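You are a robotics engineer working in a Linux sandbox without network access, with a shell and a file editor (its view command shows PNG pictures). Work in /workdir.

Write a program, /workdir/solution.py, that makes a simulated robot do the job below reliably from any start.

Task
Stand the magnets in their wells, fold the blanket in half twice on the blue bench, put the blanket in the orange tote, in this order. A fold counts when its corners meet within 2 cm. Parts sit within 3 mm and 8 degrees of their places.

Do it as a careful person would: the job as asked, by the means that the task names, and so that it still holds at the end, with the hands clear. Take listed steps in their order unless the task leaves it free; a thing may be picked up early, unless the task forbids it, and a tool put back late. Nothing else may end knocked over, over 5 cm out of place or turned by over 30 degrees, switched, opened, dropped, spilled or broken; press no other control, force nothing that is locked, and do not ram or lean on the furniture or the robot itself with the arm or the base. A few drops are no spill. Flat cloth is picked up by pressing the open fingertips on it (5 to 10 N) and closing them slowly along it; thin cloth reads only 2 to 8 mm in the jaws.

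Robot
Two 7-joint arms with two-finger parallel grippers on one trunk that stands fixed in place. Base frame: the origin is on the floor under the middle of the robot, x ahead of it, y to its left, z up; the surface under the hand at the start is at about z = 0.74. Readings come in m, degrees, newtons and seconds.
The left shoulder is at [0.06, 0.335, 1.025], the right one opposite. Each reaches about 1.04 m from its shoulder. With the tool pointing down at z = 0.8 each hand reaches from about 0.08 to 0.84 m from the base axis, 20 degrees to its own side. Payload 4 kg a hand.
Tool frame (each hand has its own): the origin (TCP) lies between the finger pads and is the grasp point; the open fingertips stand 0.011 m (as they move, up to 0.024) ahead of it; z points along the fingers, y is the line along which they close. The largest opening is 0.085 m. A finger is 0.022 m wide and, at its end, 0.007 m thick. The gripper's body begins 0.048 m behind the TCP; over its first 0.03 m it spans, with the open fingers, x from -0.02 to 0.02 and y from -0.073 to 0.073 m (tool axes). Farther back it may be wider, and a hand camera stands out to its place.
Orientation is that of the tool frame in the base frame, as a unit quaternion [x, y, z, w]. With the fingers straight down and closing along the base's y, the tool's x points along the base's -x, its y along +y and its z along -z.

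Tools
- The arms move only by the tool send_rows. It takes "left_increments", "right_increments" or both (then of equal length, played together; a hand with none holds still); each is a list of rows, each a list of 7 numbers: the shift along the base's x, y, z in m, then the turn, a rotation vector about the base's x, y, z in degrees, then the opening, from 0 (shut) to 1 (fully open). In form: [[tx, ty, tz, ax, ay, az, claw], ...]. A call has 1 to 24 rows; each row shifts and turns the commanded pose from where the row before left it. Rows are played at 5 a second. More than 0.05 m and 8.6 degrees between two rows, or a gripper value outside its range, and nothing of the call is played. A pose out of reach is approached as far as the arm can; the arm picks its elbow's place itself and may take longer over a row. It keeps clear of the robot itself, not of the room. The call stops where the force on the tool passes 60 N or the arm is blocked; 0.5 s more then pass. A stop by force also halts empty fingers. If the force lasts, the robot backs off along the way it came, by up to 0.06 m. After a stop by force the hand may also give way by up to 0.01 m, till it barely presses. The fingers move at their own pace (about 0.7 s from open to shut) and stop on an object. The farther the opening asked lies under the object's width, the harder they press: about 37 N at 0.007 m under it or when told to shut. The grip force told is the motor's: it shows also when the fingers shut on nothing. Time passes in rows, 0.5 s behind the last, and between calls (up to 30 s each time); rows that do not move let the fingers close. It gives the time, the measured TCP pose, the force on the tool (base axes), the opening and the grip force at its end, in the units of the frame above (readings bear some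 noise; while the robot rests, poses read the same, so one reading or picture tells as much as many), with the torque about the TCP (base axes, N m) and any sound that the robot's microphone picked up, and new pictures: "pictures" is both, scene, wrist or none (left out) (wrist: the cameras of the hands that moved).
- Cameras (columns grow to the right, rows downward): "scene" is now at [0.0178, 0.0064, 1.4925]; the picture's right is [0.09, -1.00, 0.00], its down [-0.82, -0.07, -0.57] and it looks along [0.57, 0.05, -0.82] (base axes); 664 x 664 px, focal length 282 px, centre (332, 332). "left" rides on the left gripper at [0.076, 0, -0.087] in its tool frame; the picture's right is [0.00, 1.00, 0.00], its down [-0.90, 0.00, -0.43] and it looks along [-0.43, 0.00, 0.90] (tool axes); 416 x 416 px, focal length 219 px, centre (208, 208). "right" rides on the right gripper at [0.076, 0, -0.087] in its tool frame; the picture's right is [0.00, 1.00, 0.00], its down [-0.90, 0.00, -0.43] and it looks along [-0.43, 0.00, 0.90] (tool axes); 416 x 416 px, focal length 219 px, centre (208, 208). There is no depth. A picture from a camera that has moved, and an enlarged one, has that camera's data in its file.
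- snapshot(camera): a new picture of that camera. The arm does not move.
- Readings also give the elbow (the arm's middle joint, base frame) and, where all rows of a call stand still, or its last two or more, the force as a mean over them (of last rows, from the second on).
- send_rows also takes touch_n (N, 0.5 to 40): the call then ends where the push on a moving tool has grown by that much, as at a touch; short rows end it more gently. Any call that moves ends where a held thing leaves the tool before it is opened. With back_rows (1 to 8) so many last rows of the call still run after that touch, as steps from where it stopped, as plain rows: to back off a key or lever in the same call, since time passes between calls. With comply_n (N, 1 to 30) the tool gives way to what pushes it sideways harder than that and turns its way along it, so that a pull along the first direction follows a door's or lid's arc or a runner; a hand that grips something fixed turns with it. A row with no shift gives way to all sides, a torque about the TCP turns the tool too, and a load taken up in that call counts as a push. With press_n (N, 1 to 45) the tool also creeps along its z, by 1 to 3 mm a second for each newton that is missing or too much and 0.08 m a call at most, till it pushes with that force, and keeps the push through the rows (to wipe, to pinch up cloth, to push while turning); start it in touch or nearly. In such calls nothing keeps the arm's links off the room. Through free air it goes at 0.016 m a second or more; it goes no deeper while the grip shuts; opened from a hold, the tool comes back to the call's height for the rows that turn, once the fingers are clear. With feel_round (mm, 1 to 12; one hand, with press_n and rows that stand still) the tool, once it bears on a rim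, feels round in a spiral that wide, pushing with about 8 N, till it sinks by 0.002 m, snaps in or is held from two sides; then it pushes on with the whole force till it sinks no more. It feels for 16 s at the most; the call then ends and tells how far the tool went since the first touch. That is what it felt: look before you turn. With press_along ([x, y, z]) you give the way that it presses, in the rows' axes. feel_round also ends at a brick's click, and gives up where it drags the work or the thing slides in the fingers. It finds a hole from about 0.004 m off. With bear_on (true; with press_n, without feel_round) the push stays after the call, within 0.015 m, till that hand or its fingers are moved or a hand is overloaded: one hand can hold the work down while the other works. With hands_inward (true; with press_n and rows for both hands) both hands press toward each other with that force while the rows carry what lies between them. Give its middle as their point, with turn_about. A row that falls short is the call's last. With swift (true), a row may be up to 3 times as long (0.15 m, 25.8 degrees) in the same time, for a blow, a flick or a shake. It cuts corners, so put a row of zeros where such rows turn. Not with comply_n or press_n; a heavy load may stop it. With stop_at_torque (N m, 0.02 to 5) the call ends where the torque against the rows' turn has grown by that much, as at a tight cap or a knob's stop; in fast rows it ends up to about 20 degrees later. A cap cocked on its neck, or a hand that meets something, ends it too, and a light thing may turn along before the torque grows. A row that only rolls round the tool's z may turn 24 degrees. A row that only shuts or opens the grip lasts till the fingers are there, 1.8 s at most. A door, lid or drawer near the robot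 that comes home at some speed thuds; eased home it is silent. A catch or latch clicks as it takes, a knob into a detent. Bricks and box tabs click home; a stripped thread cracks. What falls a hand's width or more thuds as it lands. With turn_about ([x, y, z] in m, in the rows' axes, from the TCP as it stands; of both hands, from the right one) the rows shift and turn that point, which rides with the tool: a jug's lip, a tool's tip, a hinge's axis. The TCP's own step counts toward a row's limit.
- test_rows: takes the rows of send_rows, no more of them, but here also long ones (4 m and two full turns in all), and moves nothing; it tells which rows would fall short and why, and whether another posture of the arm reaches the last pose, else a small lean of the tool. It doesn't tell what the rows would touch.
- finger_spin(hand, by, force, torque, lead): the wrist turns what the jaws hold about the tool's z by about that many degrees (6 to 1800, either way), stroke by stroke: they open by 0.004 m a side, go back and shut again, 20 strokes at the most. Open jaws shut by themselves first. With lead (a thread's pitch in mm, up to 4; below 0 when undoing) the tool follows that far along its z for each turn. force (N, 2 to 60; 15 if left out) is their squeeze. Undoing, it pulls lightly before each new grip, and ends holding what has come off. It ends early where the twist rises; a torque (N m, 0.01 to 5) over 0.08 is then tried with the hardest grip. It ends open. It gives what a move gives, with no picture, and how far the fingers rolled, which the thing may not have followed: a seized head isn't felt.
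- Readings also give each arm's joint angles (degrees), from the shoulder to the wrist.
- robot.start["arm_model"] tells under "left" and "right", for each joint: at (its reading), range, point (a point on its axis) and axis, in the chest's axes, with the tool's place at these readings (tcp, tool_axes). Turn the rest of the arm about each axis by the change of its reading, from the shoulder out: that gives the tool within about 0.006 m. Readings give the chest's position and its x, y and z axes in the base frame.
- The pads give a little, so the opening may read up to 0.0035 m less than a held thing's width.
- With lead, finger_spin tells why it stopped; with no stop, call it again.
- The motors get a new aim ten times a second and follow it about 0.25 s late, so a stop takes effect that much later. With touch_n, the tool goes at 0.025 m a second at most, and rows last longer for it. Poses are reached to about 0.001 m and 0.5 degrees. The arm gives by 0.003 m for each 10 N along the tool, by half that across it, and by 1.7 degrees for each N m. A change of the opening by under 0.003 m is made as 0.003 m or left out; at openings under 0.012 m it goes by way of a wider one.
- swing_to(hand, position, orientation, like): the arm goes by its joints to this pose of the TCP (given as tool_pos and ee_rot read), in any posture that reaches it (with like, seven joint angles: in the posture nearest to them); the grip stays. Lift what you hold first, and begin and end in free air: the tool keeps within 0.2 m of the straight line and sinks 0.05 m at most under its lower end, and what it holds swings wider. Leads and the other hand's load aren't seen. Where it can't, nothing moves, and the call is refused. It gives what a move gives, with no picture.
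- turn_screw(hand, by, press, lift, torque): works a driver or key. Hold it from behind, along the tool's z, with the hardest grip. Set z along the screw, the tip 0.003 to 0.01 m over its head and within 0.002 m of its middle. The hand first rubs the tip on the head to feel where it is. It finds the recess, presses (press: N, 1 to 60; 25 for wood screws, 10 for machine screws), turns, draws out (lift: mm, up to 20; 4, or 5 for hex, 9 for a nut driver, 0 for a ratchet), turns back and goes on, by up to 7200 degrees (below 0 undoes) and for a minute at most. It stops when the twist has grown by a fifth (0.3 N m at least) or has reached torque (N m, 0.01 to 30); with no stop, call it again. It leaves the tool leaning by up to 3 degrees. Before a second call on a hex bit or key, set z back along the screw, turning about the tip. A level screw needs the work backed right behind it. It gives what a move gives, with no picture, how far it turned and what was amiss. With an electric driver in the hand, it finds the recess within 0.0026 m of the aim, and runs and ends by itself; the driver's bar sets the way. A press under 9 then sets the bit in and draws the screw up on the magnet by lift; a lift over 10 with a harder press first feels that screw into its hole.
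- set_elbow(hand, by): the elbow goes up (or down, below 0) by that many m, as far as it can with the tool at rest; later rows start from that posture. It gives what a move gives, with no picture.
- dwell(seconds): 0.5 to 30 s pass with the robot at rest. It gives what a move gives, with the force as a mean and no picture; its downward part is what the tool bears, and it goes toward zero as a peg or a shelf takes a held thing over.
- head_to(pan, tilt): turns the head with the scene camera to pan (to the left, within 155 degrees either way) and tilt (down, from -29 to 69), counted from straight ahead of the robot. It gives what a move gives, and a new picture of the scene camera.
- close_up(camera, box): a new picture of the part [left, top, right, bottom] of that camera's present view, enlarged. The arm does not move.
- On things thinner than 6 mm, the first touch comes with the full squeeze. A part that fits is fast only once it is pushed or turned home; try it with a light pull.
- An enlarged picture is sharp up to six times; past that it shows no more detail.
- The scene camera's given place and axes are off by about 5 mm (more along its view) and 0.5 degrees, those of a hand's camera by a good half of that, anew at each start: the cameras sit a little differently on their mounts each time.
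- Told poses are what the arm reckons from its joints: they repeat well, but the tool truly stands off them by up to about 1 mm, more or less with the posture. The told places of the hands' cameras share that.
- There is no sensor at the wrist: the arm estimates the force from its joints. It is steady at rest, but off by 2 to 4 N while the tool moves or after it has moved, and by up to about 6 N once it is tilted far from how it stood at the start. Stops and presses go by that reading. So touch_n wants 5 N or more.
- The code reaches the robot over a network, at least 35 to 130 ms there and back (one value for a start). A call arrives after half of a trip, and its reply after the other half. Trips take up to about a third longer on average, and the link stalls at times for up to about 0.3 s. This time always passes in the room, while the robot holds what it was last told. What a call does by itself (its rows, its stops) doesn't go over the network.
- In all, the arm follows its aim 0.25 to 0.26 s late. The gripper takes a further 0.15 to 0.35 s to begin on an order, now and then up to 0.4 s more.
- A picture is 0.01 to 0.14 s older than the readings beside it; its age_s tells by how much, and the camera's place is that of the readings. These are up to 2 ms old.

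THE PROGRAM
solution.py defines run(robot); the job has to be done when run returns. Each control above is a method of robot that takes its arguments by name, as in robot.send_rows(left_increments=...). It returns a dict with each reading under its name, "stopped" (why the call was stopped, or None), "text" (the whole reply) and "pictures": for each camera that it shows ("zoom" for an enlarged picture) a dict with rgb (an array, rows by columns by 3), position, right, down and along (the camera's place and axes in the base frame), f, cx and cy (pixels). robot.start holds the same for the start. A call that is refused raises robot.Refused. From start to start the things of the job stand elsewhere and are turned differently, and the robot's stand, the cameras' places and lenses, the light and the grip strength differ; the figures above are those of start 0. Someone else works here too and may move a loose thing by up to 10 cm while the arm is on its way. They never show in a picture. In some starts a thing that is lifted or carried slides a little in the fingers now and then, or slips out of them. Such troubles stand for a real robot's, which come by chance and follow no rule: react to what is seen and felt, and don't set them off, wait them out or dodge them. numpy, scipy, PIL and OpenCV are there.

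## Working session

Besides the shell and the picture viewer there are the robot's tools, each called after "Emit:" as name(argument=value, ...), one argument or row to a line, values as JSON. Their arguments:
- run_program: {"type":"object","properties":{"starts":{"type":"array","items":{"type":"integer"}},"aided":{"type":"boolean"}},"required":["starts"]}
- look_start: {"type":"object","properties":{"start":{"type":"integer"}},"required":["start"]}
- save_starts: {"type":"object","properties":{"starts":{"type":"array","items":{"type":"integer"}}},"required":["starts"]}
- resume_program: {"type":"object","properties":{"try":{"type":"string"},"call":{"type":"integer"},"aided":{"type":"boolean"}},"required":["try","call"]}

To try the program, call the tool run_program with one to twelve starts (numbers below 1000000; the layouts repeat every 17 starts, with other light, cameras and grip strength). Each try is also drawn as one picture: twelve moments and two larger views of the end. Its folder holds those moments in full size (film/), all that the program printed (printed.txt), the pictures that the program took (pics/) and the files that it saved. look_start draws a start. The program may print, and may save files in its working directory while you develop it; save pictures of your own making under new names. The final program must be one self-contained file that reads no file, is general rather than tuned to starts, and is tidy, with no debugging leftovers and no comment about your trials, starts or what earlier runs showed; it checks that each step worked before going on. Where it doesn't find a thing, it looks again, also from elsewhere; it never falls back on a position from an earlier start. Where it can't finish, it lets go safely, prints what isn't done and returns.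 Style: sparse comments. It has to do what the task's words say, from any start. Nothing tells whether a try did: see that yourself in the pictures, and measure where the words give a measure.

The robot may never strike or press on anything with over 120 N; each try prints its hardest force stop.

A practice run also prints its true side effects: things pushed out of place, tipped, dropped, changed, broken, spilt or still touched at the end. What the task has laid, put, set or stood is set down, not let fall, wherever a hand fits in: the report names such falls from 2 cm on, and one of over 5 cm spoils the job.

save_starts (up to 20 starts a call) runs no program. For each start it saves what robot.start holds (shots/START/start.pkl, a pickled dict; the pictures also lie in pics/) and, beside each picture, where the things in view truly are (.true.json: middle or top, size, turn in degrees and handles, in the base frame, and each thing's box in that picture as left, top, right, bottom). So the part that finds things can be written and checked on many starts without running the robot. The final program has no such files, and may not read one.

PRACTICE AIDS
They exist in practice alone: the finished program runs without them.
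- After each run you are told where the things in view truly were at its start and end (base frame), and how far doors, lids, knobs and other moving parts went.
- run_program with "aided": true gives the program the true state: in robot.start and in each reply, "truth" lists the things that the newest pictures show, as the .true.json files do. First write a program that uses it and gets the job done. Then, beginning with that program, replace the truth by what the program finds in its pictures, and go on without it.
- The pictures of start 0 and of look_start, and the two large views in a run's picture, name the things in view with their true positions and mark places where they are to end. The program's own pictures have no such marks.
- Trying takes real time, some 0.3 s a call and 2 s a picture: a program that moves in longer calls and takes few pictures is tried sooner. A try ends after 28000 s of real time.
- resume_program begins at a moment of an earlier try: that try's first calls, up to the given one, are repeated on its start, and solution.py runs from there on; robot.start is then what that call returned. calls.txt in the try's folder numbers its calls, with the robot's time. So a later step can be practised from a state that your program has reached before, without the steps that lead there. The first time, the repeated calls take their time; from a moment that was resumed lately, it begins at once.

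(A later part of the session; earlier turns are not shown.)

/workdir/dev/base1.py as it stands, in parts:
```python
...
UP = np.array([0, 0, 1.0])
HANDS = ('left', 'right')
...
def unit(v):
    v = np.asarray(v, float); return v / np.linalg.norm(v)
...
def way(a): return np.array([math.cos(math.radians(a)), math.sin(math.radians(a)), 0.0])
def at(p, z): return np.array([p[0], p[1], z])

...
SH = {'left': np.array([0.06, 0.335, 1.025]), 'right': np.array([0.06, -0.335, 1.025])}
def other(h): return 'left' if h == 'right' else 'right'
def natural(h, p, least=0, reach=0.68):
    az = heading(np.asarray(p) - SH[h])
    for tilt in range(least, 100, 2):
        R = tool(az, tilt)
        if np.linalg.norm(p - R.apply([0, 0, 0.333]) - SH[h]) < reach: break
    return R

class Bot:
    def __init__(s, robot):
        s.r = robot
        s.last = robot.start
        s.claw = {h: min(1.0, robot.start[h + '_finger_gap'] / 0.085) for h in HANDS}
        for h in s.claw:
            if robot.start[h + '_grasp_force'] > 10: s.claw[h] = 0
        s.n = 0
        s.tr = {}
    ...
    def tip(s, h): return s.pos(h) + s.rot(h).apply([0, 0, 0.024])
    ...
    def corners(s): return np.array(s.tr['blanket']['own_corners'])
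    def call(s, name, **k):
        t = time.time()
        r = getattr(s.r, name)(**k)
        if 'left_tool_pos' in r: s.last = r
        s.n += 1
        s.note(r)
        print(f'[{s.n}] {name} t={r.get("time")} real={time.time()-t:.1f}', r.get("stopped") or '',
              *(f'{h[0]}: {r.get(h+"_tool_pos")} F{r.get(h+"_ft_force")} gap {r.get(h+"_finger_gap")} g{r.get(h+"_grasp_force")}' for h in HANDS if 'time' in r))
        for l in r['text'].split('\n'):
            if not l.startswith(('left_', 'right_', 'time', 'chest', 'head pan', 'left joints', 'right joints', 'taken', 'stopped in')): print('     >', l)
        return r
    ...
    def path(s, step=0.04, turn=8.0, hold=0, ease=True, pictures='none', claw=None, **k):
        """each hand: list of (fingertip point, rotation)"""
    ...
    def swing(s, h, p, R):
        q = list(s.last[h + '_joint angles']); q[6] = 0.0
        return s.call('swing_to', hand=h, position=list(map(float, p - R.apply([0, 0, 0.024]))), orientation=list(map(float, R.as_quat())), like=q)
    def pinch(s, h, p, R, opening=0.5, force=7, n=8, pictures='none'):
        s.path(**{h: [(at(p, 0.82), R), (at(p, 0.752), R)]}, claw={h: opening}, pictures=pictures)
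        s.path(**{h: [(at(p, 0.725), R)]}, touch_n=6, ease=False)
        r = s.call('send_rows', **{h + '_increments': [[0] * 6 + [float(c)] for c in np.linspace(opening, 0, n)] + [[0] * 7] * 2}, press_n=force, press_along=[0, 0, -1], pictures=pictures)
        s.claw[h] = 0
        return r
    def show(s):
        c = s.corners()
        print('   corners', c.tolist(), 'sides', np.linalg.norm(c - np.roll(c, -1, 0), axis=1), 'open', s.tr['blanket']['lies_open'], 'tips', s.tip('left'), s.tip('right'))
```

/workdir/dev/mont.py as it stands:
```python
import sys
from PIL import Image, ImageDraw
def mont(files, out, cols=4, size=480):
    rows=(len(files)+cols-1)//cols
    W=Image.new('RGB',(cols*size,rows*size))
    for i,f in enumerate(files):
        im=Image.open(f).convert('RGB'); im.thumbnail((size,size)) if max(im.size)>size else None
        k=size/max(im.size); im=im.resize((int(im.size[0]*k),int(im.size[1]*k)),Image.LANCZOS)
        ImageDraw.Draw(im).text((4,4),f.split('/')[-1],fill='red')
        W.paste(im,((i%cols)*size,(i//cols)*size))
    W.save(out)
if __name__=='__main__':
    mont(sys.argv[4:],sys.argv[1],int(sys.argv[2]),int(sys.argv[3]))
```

View /workdir/v/a.png

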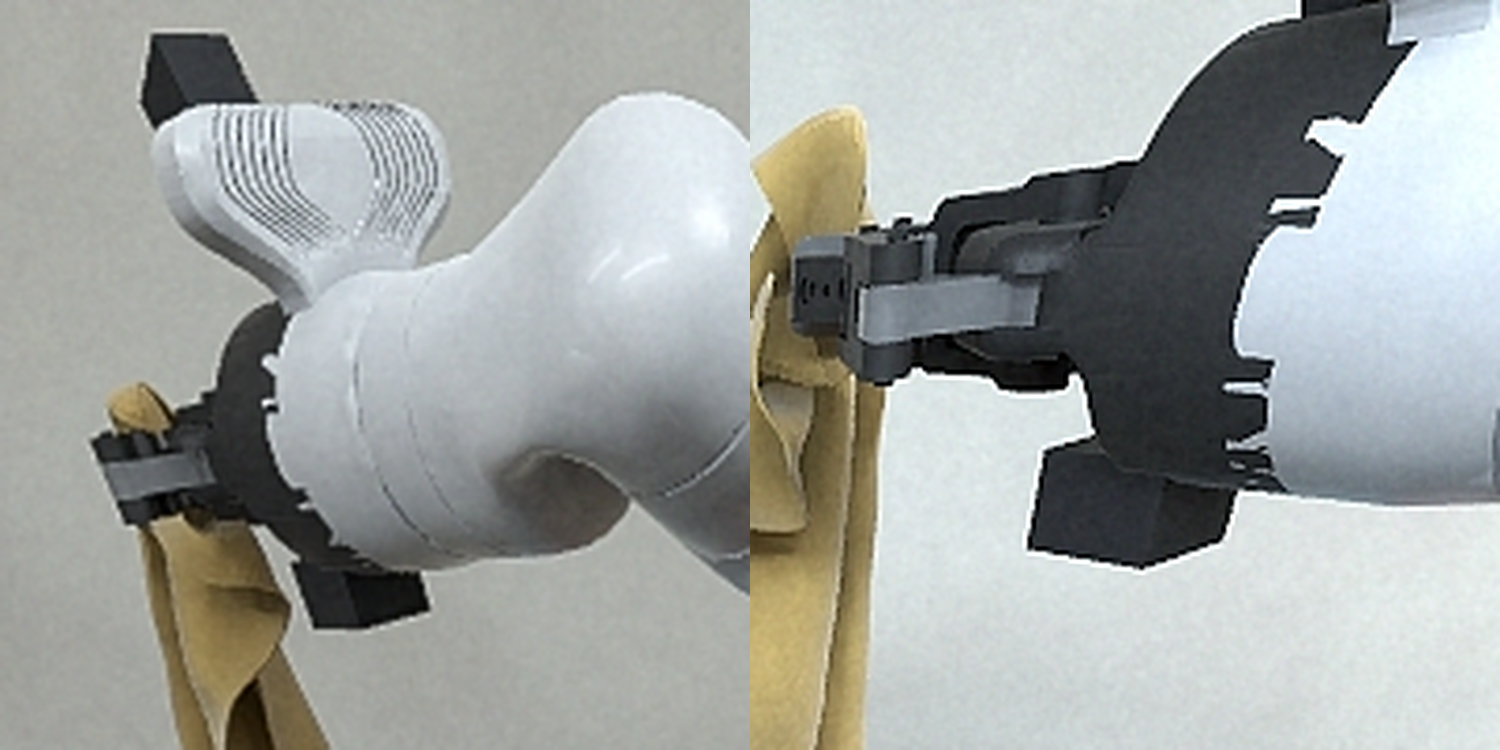

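```bash
cd /workdir; python3 - <<'EOF'
s=open('dev/base1.py').read()
s=s.replace("class Bot:", '''LOG = open('log.txt', 'w', buffering=1)
def print(*a):
    LOG.write(' '.join(map(str, a)) + '\\n')

class Bot:''')
s=s.replace("""[[0] * 6 + [float(c)] for c in np.linspace(opening, 0, n)] + [[0] * 7] * 2}""","""[[0, 0, 1e-5 * (-1) ** i, 0, 0, 0, float(c)] for i, c in enumerate(np.linspace(opening, 0, n))] + [[0] * 7]}""")
open('dev/base1.py','w').write(s)
EOF
cat > dev/e3.py <<'EOF'
def run(robot):
    b = Bot(robot)
    c = b.corners()
    tote = b.tr['tote']
    U = way(tote['yaw'] + 90); V = np.cross(UP, U); O = at(tote['centre'], 0.74)
    B = lambda u, v, z=0.74: at(O + u * U + v * V, z)
    mid = B(-0.02, 0.42)
    h = min(HANDS, key=lambda h: np.linalg.norm(SH[h] - mid))
    o = other(h)
    sg = 1 if h == 'left' else -1
    po = at(SH[o] + 0.5 * unit(at(O + (0.8 if o == 'left' else -0.05) * V - SH[o], 0)), 1.0)
    Ro = natural(o, po, 30)
    b.swing(o, po, Ro)
    p = c[0] + 0.015 * U
    R = natural(h, at(p, 0.74), 20)
    b.swing(h, at(p, 0.9), R)
    b.pinch(h, p, R, 0.5)
    def hang_trail(h, S, E, L=0.5):
        top = at(S, 0.77 + L)
        p = b.tip(h)
        b.path(**{h: [(at(p, 0.9), None), (top, natural(h, top, 45))]}, hold=2, pictures='scene')
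        b.show()
        b.path(**{h: [(at(E, 0.77), natural(h, at(E, 0.77), 25))]}, step=0.03, pictures='scene')
        b.show()
    def look(h, p, z=1.05):
        R = natural(h, at(p, z), 25)
        q = at(p, z) - 0.05 * unit(at(p - SH[h], 0))
        b.path(**{h: [(b.tip(h) + 0.08 * UP, None), (q, R)]}, pictures='wrist', claw={h: 1}, step=0.048)
    S, E = B(-0.05, 0.42 - sg * 0.22), B(-0.05, 0.42 + sg * 0.24)
    hang_trail(h, S, E, 0.46)
    b.path(**{h: [(None, None)]}, claw={h: 0.6}, hold=1)
    look(h, (S + E) / 2)
    b.show()
    c = b.corners()
    k = int(np.argmax(c @ unit(S - E)))
    p = c[k] + 0.02 * unit(E - S)
    b.pinch(h, p, natural(h, at(p, 0.74), 20), 0.4, pictures='wrist')
    hang_trail(h, S, E, 0.54)
    look(o, S + 0.1 * unit(E - S), 1.0)
    c = b.corners()
    p = c[(k + 2) % 4] + 0.02 * unit(E - S)
    b.pinch(o, p, natural(o, at(p, 0.74), 20), 0.4, pictures='wrist')
    b.show()
    d = np.linalg.norm(b.tip(h) - b.tip(o))
    M = B(-0.05, 0.42, 1.08)
    def both(M, d, **k):
        P = {h: M + sg * V * d / 2, o: M - sg * V * d / 2}
        b.path(**{x: [(P[x], natural(x, P[x], 30))] for x in HANDS}, **k)
        b.show()
    both(M, d - 0.02, pictures='scene', hold=2)
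    for i in range(3):
        both(M, d + 0.02 * i, hold=2, pictures='scene' if i == 2 else 'none')
        if abs(np.dot(np.subtract(b.last[h + '_ft_force'], b.last[o + '_ft_force']), V)) > 14: break
    d = np.linalg.norm(b.tip(h) - b.tip(o)) - 0.01
    both(B(0.08, 0.42, 1.02), d)
    both(B(-0.19, 0.42, 0.77), d, pictures='both', step=0.03)
EOF
cat dev/base1.py dev/e3.py > solution.py
```

```text
(no output)
```

Emit:
run_program(
  starts=[0,1,9,13],
  aided=true,
)

```text
start 0: the program ran to its end; ended at 96 s after 26 calls; force stops 1, the hardest at 69 N; side effects: none; picture: runs/005_start0/film.png
truly, at the start (base frame, m): magnet middle [0.465, -0.28, 0.757], turned -68.0 degrees; magnet middle [0.524, -0.27, 0.757], turned -90.0 degrees; magnet middle [0.585, -0.275, 0.757], turned -85.0 degrees; magnet middle [0.642, -0.289, 0.757], turned -78.0 degrees; magnet middle [0.853, -0.202, 0.757], turned 141.0 degrees; blanket middle [0.613, 0.373, 0.76], its own corners [[0.459, 0.328, 0.741], [0.58, 0.3, 0.741], [0.656, 0.43, 0.741], [0.667, 0.32, 0.741]], 25% lying open; orange tote top [0.647, -0.115, 0.744], turned -90.0 degrees; small wire spool middle [0.55, -0.478, 0.769], turned -90.0 degrees; spool washer middle [0.66, -0.435, 0.745], turned -90.0 degrees; tote middle [0.62, -0.115, 0.756], turned -90.0 degrees; brake disc middle [0.66, -0.51, 0.745], turned -90.0 degrees; brake spring middle [0.71, -0.575, 0.75], turned -90.0 degrees
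truly, at the end (base frame, m): magnet middle [0.465, -0.28, 0.757], turned -68.0 degrees; magnet middle [0.524, -0.27, 0.757], turned -90.0 degrees; magnet middle [0.585, -0.275, 0.757], turned -85.0 degrees; magnet middle [0.642, -0.289, 0.757], turned -78.0 degrees; blanket middle [0.595, 0.369, 0.752], its own corners [[0.549, 0.556, 0.747], [0.621, 0.273, 0.769], [0.684, 0.216, 0.741], [0.629, 0.327, 0.755]], 30% lying open; blue bench top [0.725, 0.384, 0.74], turned 90.0 degrees; flue top middle [0.6, 0.647, 0.75], turned -90.0 degrees; tote middle [0.62, -0.115, 0.756], turned -90.0 degrees; firebrick liner middle [0.74, 0.624, 0.803], turned -90.0 degrees; liner comb middle [0.74, 0.65, 0.752], turned -90.0 degrees; firebrick liner middle [0.74, 0.676, 0.803], turned -90.0 degrees

start 1: the program ran to its end; ended at 89 s after 26 calls; force stops 0; side effects: spark blanket is still touched; picture: runs/005_start1/film.png
truly, at the start (base frame, m): magnet middle [0.575, -0.422, 0.757], turned 58.0 degrees; magnet middle [0.352, -0.42, 0.757], turned 84.0 degrees; magnet middle [0.464, -0.437, 0.757], turned -59.0 degrees; magnet middle [0.646, -0.451, 0.757], turned -143.0 degrees; magnet middle [0.78, -0.303, 0.757], turned -150.0 degrees; blanket middle [0.621, 0.149, 0.76], its own corners [[0.463, 0.176, 0.741], [0.582, 0.106, 0.741], [0.682, 0.225, 0.746], [0.626, 0.102, 0.741]], 23% lying open; blue bench top [0.625, 0.234, 0.74], turned 90.0 degrees; orange tote top [0.548, -0.265, 0.744], turned -90.0 degrees; spool washer middle [0.56, -0.585, 0.745], turned -90.0 degrees; small wire spool middle [0.45, -0.628, 0.769], turned -90.0 degrees; tote middle [0.52, -0.265, 0.756], turned -90.0 degrees; brake disc middle [0.56,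 -0.66, 0.745], turned -90.0 degrees; brake spring middle [0.61, -0.725, 0.75], turned -90.0 degrees; wing nut middle [0.61, -0.795, 0.75], turned -90.0 degrees
truly, at the end (base frame, m): magnet middle [0.352, -0.42, 0.757], turned 84.0 degrees; magnet middle [0.464, -0.437, 0.757], turned -59.0 degrees; magnet middle [0.78, -0.303, 0.757], turned -150.0 degrees; blanket middle [0.441, 0.125, 0.798], its own corners [[0.562, 0.286, 0.741], [0.431, 0.345, 0.86], [0.422, -0.006, 0.741], [0.45, -0.124, 0.741]], 40% lying open; blue bench top [0.625, 0.234, 0.74], turned 90.0 degrees; fire grate middle [0.38, 0.5, 0.752], turned 0.0 degrees; flue top middle [0.5, 0.497, 0.75], turned -90.0 degrees; tote middle [0.52, -0.265, 0.756], turned -90.0 degrees; firebrick liner middle [0.64, 0.474, 0.803], turned -90.0 degrees; firebrick liner middle [0.64, 0.526, 0.803], turned -90.0 degrees; liner comb middle [0.64, 0.5, 0.752], turned -90.0 degrees; burner foot plate middle [0.525, 0.675, 0.746], turned -90.0 degrees

start 9: the program ran to its end; ended at 93 s after 26 calls; force stops 0; side effects: spark blanket is still touched; picture: runs/005_start9/film.png
truly, at the start (base frame, m): magnet middle [0.514, -0.682, 0.757], turned -70.0 degrees; magnet middle [0.336, -0.682, 0.757], turned 54.0 degrees; magnet middle [0.782, -0.639, 0.757], turned -75.0 degrees; magnet middle [0.451, -0.679, 0.757], turned 142.0 degrees; magnet middle [0.697, -0.604, 0.757], turned -121.0 degrees; blanket middle [0.542, -0.132, 0.761], its own corners [[0.39, -0.113, 0.741], [0.503, -0.157, 0.741], [0.607, -0.084, 0.741], [0.527, -0.178, 0.744]], 23% lying open; blue bench top [0.575, -0.016, 0.74], turned 90.0 degrees; orange tote top [0.497, -0.515, 0.744], turned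 -90.0 degrees; tote middle [0.47, -0.515, 0.756], turned -90.0 degrees; fire grate middle [0.33, 0.25, 0.752], turned 0.0 degrees; spool washer middle [0.51, -0.835, 0.745], turned -90.0 degrees; flue top middle [0.45, 0.247, 0.75], turned -90.0 degrees; firebrick liner middle [0.59, 0.224, 0.803], turned -90.0 degrees; small wire spool middle [0.4, -0.878, 0.769], turned -90.0 degrees; firebrick liner middle [0.59, 0.276, 0.803], turned -90.0 degrees; brake disc middle [0.51, -0.91, 0.745], turned -90.0 degrees
truly, at the end (base frame, m): magnet middle [0.336, -0.682, 0.757], turned 54.0 degrees; magnet middle [0.782, -0.639, 0.757], turned -75.0 degrees; magnet middle [0.697, -0.604, 0.757], turned -121.0 degrees; blanket middle [0.43, -0.07, 0.787], its own corners [[0.5, 0.187, 0.744], [0.44, 0.107, 0.857], [0.419, -0.279, 0.882], [0.473, -0.277, 0.741]], 45% lying open; blue bench top [0.575, -0.016, 0.74], turned 90.0 degrees; orange tote top [0.497, -0.515, 0.744], turned -90.0 degrees; fire grate middle [0.33, 0.25, 0.752], turned 0.0 degrees; flue top middle [0.45, 0.247, 0.75], turned -90.0 degrees; firebrick liner middle [0.59, 0.224, 0.803], turned -90.0 degrees; tote middle [0.47, -0.515, 0.756], turned -90.0 degrees; firebrick liner middle [0.59, 0.276, 0.803], turned -90.0 degrees; liner comb middle [0.59, 0.25, 0.752], turned -90.0 degrees; burner foot plate middle [0.475, 0.425, 0.746], turned -90.0 degrees

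start 13: the program ran to its end; ended at 87 s after 26 calls; force stops 1, the hardest at 60 N; side effects: none; picture: runs/005_start13/film.png
truly, at the start (base frame, m): magnet middle [0.593, -0.337, 0.757], turned -62.0 degrees; magnet middle [0.446, -0.322, 0.757], turned 61.0 degrees; magnet middle [0.514, -0.332, 0.757], turned -58.0 degrees; magnet middle [0.847, -0.289, 0.757], turned -79.0 degrees; magnet middle [0.764, -0.321, 0.757], turned -75.0 degrees; blanket middle [0.657, 0.248, 0.761], its own corners [[0.514, 0.231, 0.741], [0.618, 0.191, 0.741], [0.706, 0.341, 0.741], [0.697, 0.222, 0.785]], 21% lying open; blue bench top [0.725, 0.334, 0.74], turned 90.0 degrees; orange tote top [0.648, -0.165, 0.744], turned -90.0 degrees; tote middle [0.62, -0.165, 0.756], turned -90.0 degrees; small wire spool middle [0.55, -0.528, 0.769], turned -90.0 degrees; spool washer middle [0.66, -0.485, 0.745], turned -90.0 degrees; brake disc middle [0.66, -0.56, 0.745], turned -90.0 degrees; brake spring middle [0.71, -0.625, 0.75], turned -90.0 degrees
truly, at the end (base frame, m): magnet middle [0.593, -0.337, 0.757], turned -62.0 degrees; magnet middle [0.446, -0.322, 0.757], turned 61.0 degrees; magnet middle [0.514, -0.332, 0.757], turned -58.0 degrees; magnet middle [0.764, -0.321, 0.757], turned -75.0 degrees; blanket middle [0.581, 0.314, 0.753], its own corners [[0.562, 0.476, 0.744], [0.64, 0.221, 0.748], [0.528, 0.087, 0.742], [0.55, 0.229, 0.741]], 31% lying open; blue bench top [0.725, 0.334, 0.74], turned 90.0 degrees; orange tote top [0.648, -0.165, 0.744], turned -90.0 degrees; flue top middle [0.6, 0.597, 0.75], turned -90.0 degrees; tote middle [0.62, -0.165, 0.756], turned -90.0 degrees; firebrick liner middle [0.74, 0.574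, 0.803], turned -90.0 degrees; liner comb middle [0.74, 0.6, 0.752], turned -90.0 degrees; firebrick liner middle [0.74, 0.626, 0.803], turned -90.0 degrees
```

```bash
cd /workdir; ls runs/005_start0; cut -c1-250 runs/005_start0/log.txt; for s in 1 9 13; do echo $s; grep -h "corners\| >" runs/005_start$s/log.txt | cut -c1-200; done
```

```text
calls.txt
film
film.png
log.txt
pics
printed.txt
solution.py
[1] swing_to t=9.6 real=11.3  l: [0.427, 0.1702, 1.0618] F[-0.3, -0.5, -0.5] gap 0.0852 g0.1 r: [0.5273, -0.1929, 1.0204] F[1.7, 0.0, -0.2] gap 0.0852 g0.0
[2] swing_to t=19.5 real=13.2  l: [0.4656, 0.3286, 0.9222] F[-1.3, 1.6, -1.1] gap 0.0852 g0.0 r: [0.5273, -0.1929, 1.0205] F[1.5, 0.0, -0.1] gap 0.0852 g0.0
[3] send_rows t=22.2 real=7.4  l: [0.4659, 0.328, 0.7752] F[-0.5, 1.5, -0.7] gap 0.0428 g0.0 r: [0.5273, -0.1929, 1.0205] F[1.3, -0.2, -0.1] gap 0.0852 g0.1
[4] send_rows t=23.6 real=7.3 stopped in row 1 (left hand): the force on the tool changed by as much as was asked; the commanded pose now lies on the row's line, as far along as the tool got l: [0.4663, 0.3275, 0.7652] F[0.0, 0.8, 0.8] gap 0.0428 g0.
[5] send_rows t=31.8 real=39.5  l: [0.467, 0.3273, 0.767] F[-0.6, 1.6, 7.3] gap 0.0056 g6.4 r: [0.5272, -0.1929, 1.0206] F[1.0, -0.7, 0.5] gap 0.0852 g0.3
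[6] send_rows t=37.2 real=35.7  l: [0.5534, 0.0932, 1.245] F[-1.8, 0.1, -2.2] gap 0.0028 g36.7 r: [0.5273, -0.1928, 1.0205] F[0.2, 0.4, -0.5] gap 0.0852 g0.2
   corners [[0.599, 0.113, 1.199], [0.609, 0.058, 0.96], [0.649, 0.107, 0.781], [0.611, 0.107, 0.924]] sides [0.245 0.19  0.148 0.275] open 0.08 tips [0.569 0.086 1.228] [ 0.539 -0.189  1.   ]
[7] send_rows t=42.9 real=30.6  l: [0.5609, 0.5361, 0.7961] F[-0.6, 0.1, -2.7] gap 0.0028 g37.4 r: [0.5274, -0.1928, 1.0205] F[1.4, -0.7, -0.3] gap 0.0852 g0.0
[8] send_rows t=43.7 real=6.2  l: [0.5608, 0.5411, 0.7915] F[0.2, -0.9, -0.7] gap 0.0028 g36.7 r: [0.5273, -0.1929, 1.0205] F[1.2, -0.6, -0.3] gap 0.0852 g0.1
   corners [[0.553, 0.55, 0.746], [0.621, 0.274, 0.769], [0.68, 0.205, 0.741], [0.629, 0.328, 0.754]] sides [0.285 0.095 0.134 0.235] open 0.29 tips [0.57  0.545 0.77 ] [ 0.539 -0.189  1.   ]
[9] send_rows t=45.4 real=6.3  l: [0.5608, 0.5412, 0.7914] F[-0.2, -0.7, -0.4] gap 0.0512 g0.0 r: [0.5273, -0.1929, 1.0205] F[1.1, -0.7, -0.5] gap 0.0852 g0.0
[10] send_rows t=48.4 real=7.3  l: [0.5091, 0.3164, 1.0718] F[-0.6, 0.5, -0.1] gap 0.0852 g0.0 r: [0.5273, -0.1929, 1.0205] F[1.3, 0.9, -0.7] gap 0.0852 g0.1
   corners [[0.564, 0.551, 0.746], [0.621, 0.273, 0.769], [0.68, 0.205, 0.741], [0.629, 0.327, 0.755]] sides [0.285 0.094 0.133 0.233] open 0.29 tips [0.519 0.316 1.05 ] [ 0.539 -0.189  1.   ]
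[11] send_rows t=51.8 real=4.8  l: [0.6724, 0.2272, 0.7742] F[-1.0, 2.8, -0.2] gap 0.034 g0.1 r: [0.5273, -0.1929, 1.0205] F[1.0, 0.3, -0.9] gap 0.0852 g0.0
[12] send_rows t=53.2 real=4.2 stopped in row 1 (left hand): the force on the tool changed by as much as was asked; the commanded pose now lies on the row's line, as far along as the tool got l: [0.673, 0.2267, 0.7668] F[-1.0, 1.4, 0.2] gap 0.0344 g0
[13] send_rows t=56.0 real=11.7  l: [0.6742, 0.2251, 0.7674] F[-2.4, 0.5, 7.7] gap 0.0 g30.0 r: [0.5271, -0.1929, 1.0206] F[1.0, -0.4, -0.8] gap 0.0852 g0.1
[14] send_rows t=60.9 real=9.6  l: [0.5527, 0.0941, 1.3201] F[-1.5, -0.4, -1.7] gap 0.0 g30.1 r: [0.5273, -0.1928, 1.0206] F[1.0, 0.1, 0.1] gap 0.0852 g0.0
   corners [[0.564, 0.551, 0.746], [0.621, 0.273, 0.769], [0.684, 0.216, 0.741], [0.629, 0.327, 0.755]] sides [0.285 0.089 0.125 0.233] open 0.29 tips [0.568 0.087 1.303] [ 0.539 -0.189  1.   ]
[15] send_rows t=66.3 real=8.0  l: [0.56, 0.5075, 0.8312] F[-1.2, 1.0, -0.3] gap 0.0 g29.9 r: [0.5273, -0.193, 1.0206] F[1.0, 0.7, 0.4] gap 0.0852 g0.0
[16] send_rows t=67.5 real=5.2  l: [0.5604, 0.5416, 0.7914] F[-1.3, 0.9, 0.0] gap 0.0 g29.3 r: [0.5273, -0.1929, 1.0205] F[1.7, 0.3, -0.4] gap 0.0852 g0.1
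   corners [[0.565, 0.552, 0.744], [0.621, 0.273, 0.769], [0.684, 0.216, 0.741], [0.629, 0.327, 0.755]] sides [0.286 0.089 0.125 0.234] open 0.29 tips [0.57  0.545 0.77 ] [ 0.539 -0.189  1.   ]
[17] send_rows t=71.3 real=13.8  l: [0.5603, 0.5415, 0.7917] F[-1.0, 0.9, -0.7] gap 0.0 g29.6 r: [0.5291, 0.1419, 1.0225] F[0.4, 0.2, 0.2] gap 0.0852 g0.1
[18] send_rows t=76.4 real=21.8 stopped in row 14 (left hand): the force on the tool passed its limit at 69 N (the readings are from after the stop) (hand on the other arm); the commanded pose is now the measured one l: [0.5617, 0.579, 0.7843] F[0.4,
     > right hand out of reach, approached as far as the arm can: row 14 (row 14: joint 4 at its end (1 is at the shoulder); short by 0.009 m and 1.0 degrees)
     > stops so far: 1, the hardest at 69 N
[19] send_rows t=77.6 real=3.6 stopped in row 1 (right hand): the force on the tool changed by as much as was asked (hand on the other arm); the commanded pose now lies on the row's line, as far along as the tool got l: [0.5592, 0.5842, 0.7833] F[0.8
     > stops so far: 1, the hardest at 69 N
[20] send_rows t=80.4 real=4.0  l: [0.5602, 0.5887, 0.7806] F[7.2, 12.4, -6.5] gap 0.0 g29.4 r: [0.5448, 0.5078, 0.8543] F[-5.6, -11.1, 7.0] gap 0.0 g29.3
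     > stops so far: 1, the hardest at 69 N
   corners [[0.549, 0.556, 0.747], [0.621, 0.273, 0.769], [0.684, 0.216, 0.741], [0.629, 0.327, 0.755]] sides [0.293 0.089 0.125 0.243] open 0.3 tips [0.568 0.593 0.758] [0.557 0.528 0.857]
[21] send_rows t=85.3 real=7.7  l: [0.5572, 0.3464, 1.103] F[-0.6, 2.2, -1.0] gap 0.0 g29.9 r: [0.5634, 0.2467, 1.0909] F[0.8, -0.2, -0.9] gap 0.0 g29.5
     > stops so far: 1, the hardest at 69 N
   corners [[0.549, 0.556, 0.747], [0.621, 0.273, 0.769], [0.684, 0.216, 0.741], [0.629, 0.327, 0.755]] sides [0.293 0.089 0.125 0.243] open 0.3 tips [0.569 0.347 1.082] [0.573 0.257 1.071]
[22] send_rows t=86.5 real=1.8  l: [0.5579, 0.3632, 1.1016] F[-0.8, 1.7, 0.0] gap 0.0 g30.0 r: [0.5609, 0.2362, 1.1] F[0.2, 0.9, 0.3] gap 0.0 g29.7
     > stops so far: 1, the hardest at 69 N
   corners [[0.549, 0.556, 0.747], [0.621, 0.273, 0.769], [0.684, 0.216, 0.741], [0.629, 0.327, 0.755]] sides [0.293 0.089 0.125 0.243] open 0.3 tips [0.57  0.364 1.081] [0.57  0.246 1.08 ]
[23] send_rows t=87.8 real=1.6  l: [0.5581, 0.3729, 1.1005] F[1.9, 1.8, 0.4] gap 0.0 g29.6 r: [0.5613, 0.2258, 1.101] F[-0.2, 0.6, -0.4] gap 0.0 g29.5
     > stops so far: 1, the hardest at 69 N
   corners [[0.549, 0.556, 0.747], [0.621, 0.273, 0.769], [0.684, 0.216, 0.741], [0.629, 0.327, 0.755]] sides [0.293 0.089 0.125 0.243] open 0.3 tips [0.57  0.374 1.08 ] [0.57  0.235 1.081]
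[24] send_rows t=89.0 real=3.1  l: [0.5583, 0.3831, 1.1006] F[-1.7, 0.9, 0.6] gap 0.0 g29.7 r: [0.5622, 0.2168, 1.0999] F[0.5, 0.4, 1.1] gap 0.0 g29.5
     > stops so far: 1, the hardest at 69 N
   corners [[0.549, 0.556, 0.747], [0.621, 0.273, 0.769], [0.684, 0.216, 0.741], [0.629, 0.327, 0.755]] sides [0.293 0.089 0.125 0.243] open 0.3 tips [0.57  0.384 1.08 ] [0.571 0.226 1.08 ]
[25] send_rows t=91.2 real=3.1  l: [0.6885, 0.3776, 1.041] F[-0.5, 0.8, -2.2] gap 0.0 g29.4 r: [0.6878, 0.2197, 1.0375] F[0.9, 0.6, 0.1] gap 0.0 g29.1
     > stops so far: 1, the hardest at 69 N
   corners [[0.549, 0.556, 0.747], [0.621, 0.273, 0.769], [0.684, 0.216, 0.741], [0.629, 0.327, 0.755]] sides [0.293 0.089 0.125 0.243] open 0.3 tips [0.701 0.378 1.02 ] [0.7  0.23 1.02]
[26] send_rows t=96.3 real=10.9  l: [0.447, 0.3781, 0.8167] F[-0.3, 2.0, -1.1] gap 0.0 g29.2 r: [0.4399, 0.2215, 0.8069] F[0.8, 0.2, 1.4] gap 0.0 g29.7
     > left hand out of reach, approached as far as the arm can: row 14 (row 14: joint 4 at its end (1 is at the shoulder); short by 0.016 m and 0.0 degrees)
     > stops so far: 1, the hardest at 69 N
   corners [[0.549, 0.556, 0.747], [0.621, 0.273, 0.769], [0.684, 0.216, 0.741], [0.629, 0.327, 0.755]] sides [0.293 0.089 0.125 0.243] open 0.3 tips [0.459 0.38  0.796] [0.447 0.232 0.786]
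1
   corners [[0.497, -0.045, 1.226], [0.429, -0.061, 0.909], [0.452, 0.021, 0.797], [0.483, 0.006, 0.867]] sides [0.325 0.141 0.078 0.363] open 0.09 tips [ 0.469 -0.064  1.226] [ 0.56  -0.314  1.   ]
   corners [[0.452, 0.427, 0.741], [0.419, 0.094, 0.741], [0.464, 0.105, 0.741], [0.528, 0.137, 0.741]] sides [0.335 0.046 0.072 0.3  ] open 0.29 tips [0.47  0.394 0.77 ] [ 0.56  -0.313  1.   ]
   corners [[0.444, 0.427, 0.741], [0.419, 0.094, 0.741], [0.464, 0.105, 0.741], [0.528, 0.136, 0.741]] sides [0.334 0.046 0.071 0.303] open 0.3 tips [0.424 0.184 1.05 ] [ 0.56  -0.313  1.   ]
   corners [[0.478, -0.102, 0.995], [0.464, -0.08, 1.297], [0.425, -0.029, 0.909], [0.543, -0.039, 0.782]] sides [0.303 0.393 0.174 0.231] open 0.14 tips [ 0.468 -0.065  1.306] [ 0.56  -0.313  1.   ]
   corners [[0.417, 0.149, 0.741], [0.475, 0.379, 0.765], [0.424, 0.125, 0.741], [0.535, -0.008, 0.741]] sides [0.238 0.26  0.173 0.196] open 0.36 tips [0.471 0.396 0.77 ] [ 0.56  -0.313  1.   ]
   corners [[0.42, 0.143, 0.741], [0.474, 0.378, 0.766], [0.415, 0.115, 0.741], [0.536, 0.003, 0.741]] sides [0.242 0.271 0.165 0.182] open 0.36 tips [0.471 0.395 0.77 ] [0.536 0.014 0.746]
   corners [[0.447, 0.286, 0.772], [0.473, 0.323, 1.072], [0.44, -0.033, 0.913], [0.452, -0.092, 0.926]] sides [0.303 0.391 0.062 0.408] open 0.16 tips [0.47  0.339 1.079] [ 0.469 -0.031  1.075]
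   corners [[0.436, 0.282, 0.776], [0.473, 0.332, 1.075], [0.442, -0.029, 0.919], [0.453, -0.103, 0.932]] sides [0.305 0.394 0.076 0.416] open 0.16 tips [0.47  0.349 1.08 ] [ 0.469 -0.038  1.08 ]
   corners [[0.445, 0.279, 0.781], [0.471, 0.34, 1.077], [0.443, -0.017, 0.927], [0.449, -0.11, 0.931]] sides [0.303 0.388 0.093 0.417] open 0.16 tips [0.47  0.358 1.08 ] [ 0.47  -0.049  1.08 ]
   corners [[0.442, 0.257, 0.794], [0.47, 0.35, 1.079], [0.436, 0.004, 0.942], [0.447, -0.116, 0.93]] sides [0.301 0.374 0.121 0.397] open 0.17 tips [0.47  0.368 1.081] [ 0.47  -0.059  1.081]
   corners [[0.557, 0.265, 0.741], [0.601, 0.347, 1.017], [0.555, -0.006, 0.872], [0.571, -0.116, 0.872]] sides [0.291 0.384 0.111 0.403] open 0.17 tips [0.6   0.365 1.019] [ 0.6   -0.054  1.02 ]
     > left hand out of reach, approached as far as the arm can: row 10 (row 10: joint 4 at its end (1 is at the shoulder); short by 0.006 m and 0.0 degrees)
   corners [[0.562, 0.286, 0.741], [0.431, 0.345, 0.86], [0.422, -0.006, 0.741], [0.45, -0.124, 0.741]] sides [0.187 0.371 0.121 0.425] open 0.39 tips [0.429 0.363 0.863] [ 0.426 -0.053  0.859]
9
   corners [[0.375, 0.133, 1.212], [0.422, 0.101, 0.95], [0.431, 0.138, 0.773], [0.527, 0.204, 0.926]] sides [0.268 0.181 0.192 0.332] open 0.08 tips [0.556 0.274 1.   ] [0.419 0.125 1.228]
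     > right hand out of reach, approached as far as the arm can: row 22 (row 22: joint 4 at its end (1 is at the shoulder); short by 0.019 m and 2.0 degrees)
   corners [[0.396, -0.257, 0.796], [0.429, -0.088, 0.741], [0.44, 0.117, 0.741], [0.532, -0.015, 0.741]] sides [0.181 0.205 0.161 0.283] open 0.32 tips [0.556 0.274 1.   ] [ 0.423 -0.289  0.817]
   corners [[0.368, -0.304, 0.747], [0.429, -0.088, 0.741], [0.44, 0.117, 0.741], [0.532, -0.016, 0.741]] sides [0.225 0.205 0.162 0.331] open 0.37 tips [0.556 0.274 1.   ] [ 0.377 -0.132  1.05 ]
   corners [[0.386, 0.025, 0.749], [0.495, 0.127, 0.874], [0.428, 0.136, 1.309], [0.447, 0.063, 0.997]] sides [0.195 0.44  0.321 0.258] open 0.11 tips [0.556 0.274 1.   ] [0.42  0.124 1.307]
     > right hand out of reach, approached as far as the arm can: row 24 (row 24: joint 4 at its end (1 is at the shoulder); short by 0.02 m and 1.0 degrees)
     > right hand out of reach, approached as far as the arm can: row 1 (row 1: joint 4 at its end (1 is at the shoulder); short by 0.01 m and 1.0 degrees)
   corners [[0.423, 0.059, 0.741], [0.482, 0.041, 0.741], [0.438, -0.298, 0.808], [0.472, -0.094, 0.743]] sides [0.062 0.348 0.217 0.161] open 0.28 tips [0.556 0.274 1.   ] [ 0.423 -0.3    0.811]
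   corners [[0.417, 0.047, 0.74], [0.471, 0.059, 0.741], [0.438, -0.298, 0.808], [0.484, -0.087, 0.743]] sides [0.055 0.365 0.226 0.15 ] open 0.27 tips [0.424 0.038 0.745] [ 0.423 -0.3    0.812]
   corners [[0.383, 0.161, 0.836], [0.463, 0.085, 1.058], [0.435, -0.253, 1.077], [0.435, -0.276, 0.756]] sides [0.248 0.34  0.322 0.447] open 0.22 tips [0.418 0.068 1.076] [ 0.42  -0.257  1.08 ]
   corners [[0.383, 0.171, 0.84], [0.465, 0.094, 1.062], [0.435, -0.264, 1.077], [0.444, -0.272, 0.755]] sides [0.249 0.36  0.322 0.455] open 0.22 tips [0.42  0.077 1.08 ] [ 0.42  -0.267  1.08 ]
   corners [[0.381, 0.174, 0.838], [0.464, 0.106, 1.061], [0.435, -0.274, 1.078], [0.436, -0.272, 0.755]] sides [0.247 0.381 0.323 0.457] open 0.21 tips [0.42  0.087 1.08 ] [ 0.42  -0.277  1.08 ]
   corners [[0.382, 0.178, 0.836], [0.464, 0.116, 1.06], [0.436, -0.285, 1.077], [0.429, -0.272, 0.755]] sides [0.246 0.402 0.322 0.46 ] open 0.19 tips [0.42  0.097 1.08 ] [ 0.42  -0.287  1.08 ]
   corners [[0.511, 0.175, 0.778], [0.592, 0.117, 1.001], [0.566, -0.279, 1.017], [0.474, -0.279, 0.741]] sides [0.244 0.397 0.291 0.457] open 0.26 tips [0.551 0.093 1.02 ] [ 0.55  -0.282  1.02 ]
     > right hand out of reach, approached as far as the arm can: row 9 (row 9: joint 4 at its end (1 is at the shoulder); short by 0.011 m and 0.0 degrees)
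   corners [[0.5, 0.187, 0.744], [0.44, 0.105, 0.855], [0.419, -0.279, 0.882], [0.473, -0.277, 0.741]] sides [0.15  0.386 0.151 0.465] open 0.45 tips [0.395 0.093 0.877] [ 0.403 -0.282  0.884]
13
   corners [[0.572, 0.023, 1.183], [0.608, -0.005, 0.952], [0.568, 0.073, 0.767], [0.564, 0.075, 0.877]] sides [0.235 0.205 0.11  0.31 ] open 0.09 tips [0.569 0.035 1.226] [ 0.549 -0.23   1.   ]
   corners [[0.574, 0.469, 0.746], [0.639, 0.221, 0.749], [0.529, 0.1, 0.742], [0.55, 0.23, 0.741]] sides [0.256 0.164 0.132 0.24 ] open 0.28 tips [0.569 0.495 0.77 ] [ 0.549 -0.23   1.   ]
   corners [[0.563, 0.474, 0.744], [0.639, 0.221, 0.749], [0.529, 0.1, 0.742], [0.55, 0.229, 0.741]] sides [0.264 0.164 0.131 0.245] open 0.29 tips [0.521 0.272 1.049] [ 0.55 -0.23  1.  ]
   corners [[0.563, 0.474, 0.744], [0.639, 0.221, 0.749], [0.528, 0.087, 0.742], [0.55, 0.229, 0.741]] sides [0.264 0.174 0.144 0.245] open 0.3 tips [0.569 0.036 1.307] [ 0.549 -0.23   1.   ]
   corners [[0.563, 0.473, 0.745], [0.639, 0.221, 0.749], [0.528, 0.087, 0.742], [0.55, 0.229, 0.741]] sides [0.263 0.174 0.144 0.244] open 0.3 tips [0.57  0.495 0.769] [ 0.549 -0.23   1.   ]
     > stops so far: 1, the hardest at 60 N
     > stops so far: 1, the hardest at 60 N
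     > stops so far: 1, the hardest at 60 N
   corners [[0.562, 0.476, 0.744], [0.64, 0.221, 0.748], [0.528, 0.087, 0.742], [0.55, 0.229, 0.741]] sides [0.267 0.175 0.144 0.247] open 0.31 tips [0.57  0.498 0.769] [0.557 0.425 0.843]
     > stops so far: 1, the hardest at 60 N
   corners [[0.562, 0.476, 0.744], [0.64, 0.221, 0.748], [0.528, 0.087, 0.742], [0.55, 0.229, 0.741]] sides [0.267 0.175 0.144 0.247] open 0.31 tips [0.57  0.297 1.08 ] [0.57  0.213 1.081]
     > stops so far: 1, the hardest at 60 N
   corners [[0.562, 0.476, 0.744], [0.64, 0.221, 0.748], [0.528, 0.087, 0.742], [0.55, 0.229, 0.741]] sides [0.267 0.175 0.144 0.247] open 0.31 tips [0.57  0.308 1.081] [0.57  0.203 1.08 ]
     > stops so far: 1, the hardest at 60 N
   corners [[0.562, 0.476, 0.744], [0.64, 0.221, 0.748], [0.528, 0.087, 0.742], [0.55, 0.229, 0.741]] sides [0.267 0.175 0.144 0.247] open 0.31 tips [0.57  0.317 1.079] [0.57  0.192 1.079]
     > stops so far: 1, the hardest at 60 N
   corners [[0.562, 0.476, 0.744], [0.64, 0.221, 0.748], [0.528, 0.087, 0.742], [0.55, 0.229, 0.741]] sides [0.267 0.175 0.144 0.247] open 0.31 tips [0.57  0.328 1.08 ] [0.57  0.182 1.081]
     > stops so far: 1, the hardest at 60 N
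   corners [[0.562, 0.476, 0.744], [0.64, 0.221, 0.748], [0.528, 0.087, 0.742], [0.55, 0.229, 0.741]] sides [0.267 0.175 0.144 0.247] open 0.31 tips [0.7   0.322 1.02 ] [0.7   0.187 1.019]
     > left hand out of reach, approached as far as the arm can: row 14 (row 14: joint 4 at its end (1 is at the shoulder); short by 0.009 m and 0.0 degrees)
     > stops so far: 1, the hardest at 60 N
   corners [[0.562, 0.476, 0.744], [0.64, 0.221, 0.748], [0.528, 0.087, 0.742], [0.55, 0.229, 0.741]] sides [0.267 0.175 0.144 0.247] open 0.31 tips [0.454 0.323 0.792] [0.447 0.188 0.785]
```

```bash
cd /workdir; python3 - <<'EOF'
import glob,sys
sys.path.insert(0,'dev')
from mont import mont
fs=[]
for s in (0,1,9,13):
    f=[f for f in sorted(glob.glob(f'runs/005_start{s}/pics/*.png')) if 'scene' not in f and '/000' not in f]
    fs+=f[:5]
mont(fs,'v/a.png',5,380)
fs=[]
for s in (1,9):
    f=[f for f in sorted(glob.glob(f'runs/005_start{s}/pics/*scene.png')) if '/000' not in f]
    fs+=f[1:]
mont(fs,'v/b.png',4,480)
EOF
grep -h "^\[13\]\|^\[20\]\|^\[14\]" runs/005_start{0,1,9,13}/log.txt | cut -c1-200
```

```text
[13] send_rows t=56.0 real=11.7  l: [0.6742, 0.2251, 0.7674] F[-2.4, 0.5, 7.7] gap 0.0 g30.0 r: [0.5271, -0.1929, 1.0206] F[1.0, -0.4, -0.8] gap 0.0852 g0.1
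[14] send_rows t=60.9 real=9.6  l: [0.5527, 0.0941, 1.3201] F[-1.5, -0.4, -1.7] gap 0.0 g30.1 r: [0.5273, -0.1928, 1.0206] F[1.0, 0.1, 0.1] gap 0.0852 g0.0
[20] send_rows t=80.4 real=4.0  l: [0.5602, 0.5887, 0.7806] F[7.2, 12.4, -6.5] gap 0.0 g29.4 r: [0.5448, 0.5078, 0.8543] F[-5.6, -11.1, 7.0] gap 0.0 g29.3
[13] send_rows t=50.2 real=37.7  l: [0.4131, 0.1186, 0.7675] F[1.5, 0.1, 6.5] gap 0.0037 g5.8 r: [0.5476, -0.3139, 1.0209] F[0.0, 0.1, -1.3] gap 0.0853 g0.1
[14] send_rows t=55.0 real=26.9  l: [0.4562, -0.0531, 1.3234] F[0.4, -0.2, -0.7] gap 0.0037 g5.1 r: [0.5477, -0.3139, 1.0209] F[-0.4, 0.6, -1.8] gap 0.0853 g0.1
[20] send_rows t=76.8 real=42.3  l: [0.4608, 0.3937, 0.7921] F[1.3, -1.2, -0.2] gap 0.0037 g6.0 r: [0.5291, 0.0086, 0.7681] F[-1.0, 0.6, 6.6] gap 0.0044 g6.9
[13] send_rows t=53.0 real=32.0  l: [0.5446, 0.2755, 1.021] F[1.6, 0.6, -0.7] gap 0.0852 g0.0 r: [0.4355, 0.0913, 0.7679] F[-1.1, 0.4, 7.1] gap 0.0033 g5.6
[14] send_rows t=57.6 real=21.1  l: [0.5446, 0.2755, 1.0209] F[3.2, 1.6, -1.1] gap 0.0852 g0.0 r: [0.4092, 0.1108, 1.3246] F[-1.3, -0.5, 1.4] gap 0.0024 g42.7
[20] send_rows t=79.7 real=42.3  l: [0.4181, 0.0435, 0.7679] F[1.0, 1.1, 6.6] gap 0.0036 g4.8 r: [0.4126, -0.3007, 0.8331] F[-0.6, 1.2, 0.7] gap 0.0024 g43.0
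[13] send_rows t=49.2 real=12.8  l: [0.522, 0.1226, 0.7663] F[-0.2, -1.5, 6.8] gap 0.0 g35.8 r: [0.5376, -0.2324, 1.0211] F[0.2, 2.0, 1.0] gap 0.0853 g0.1
[14] send_rows t=53.8 real=10.7  l: [0.5547, 0.0443, 1.3237] F[0.3, 0.2, -0.8] gap 0.0 g33.0 r: [0.5377, -0.2323, 1.0211] F[0.3, 2.2, 1.2] gap 0.0853 g0.1
[20] send_rows t=72.0 real=16.5  l: [0.5608, 0.4951, 0.7908] F[1.1, -1.5, -2.6] gap 0.0 g32.9 r: [0.5455, 0.4075, 0.8545] F[-0.9, 2.9, 1.9] gap 0.0 g33.8
```

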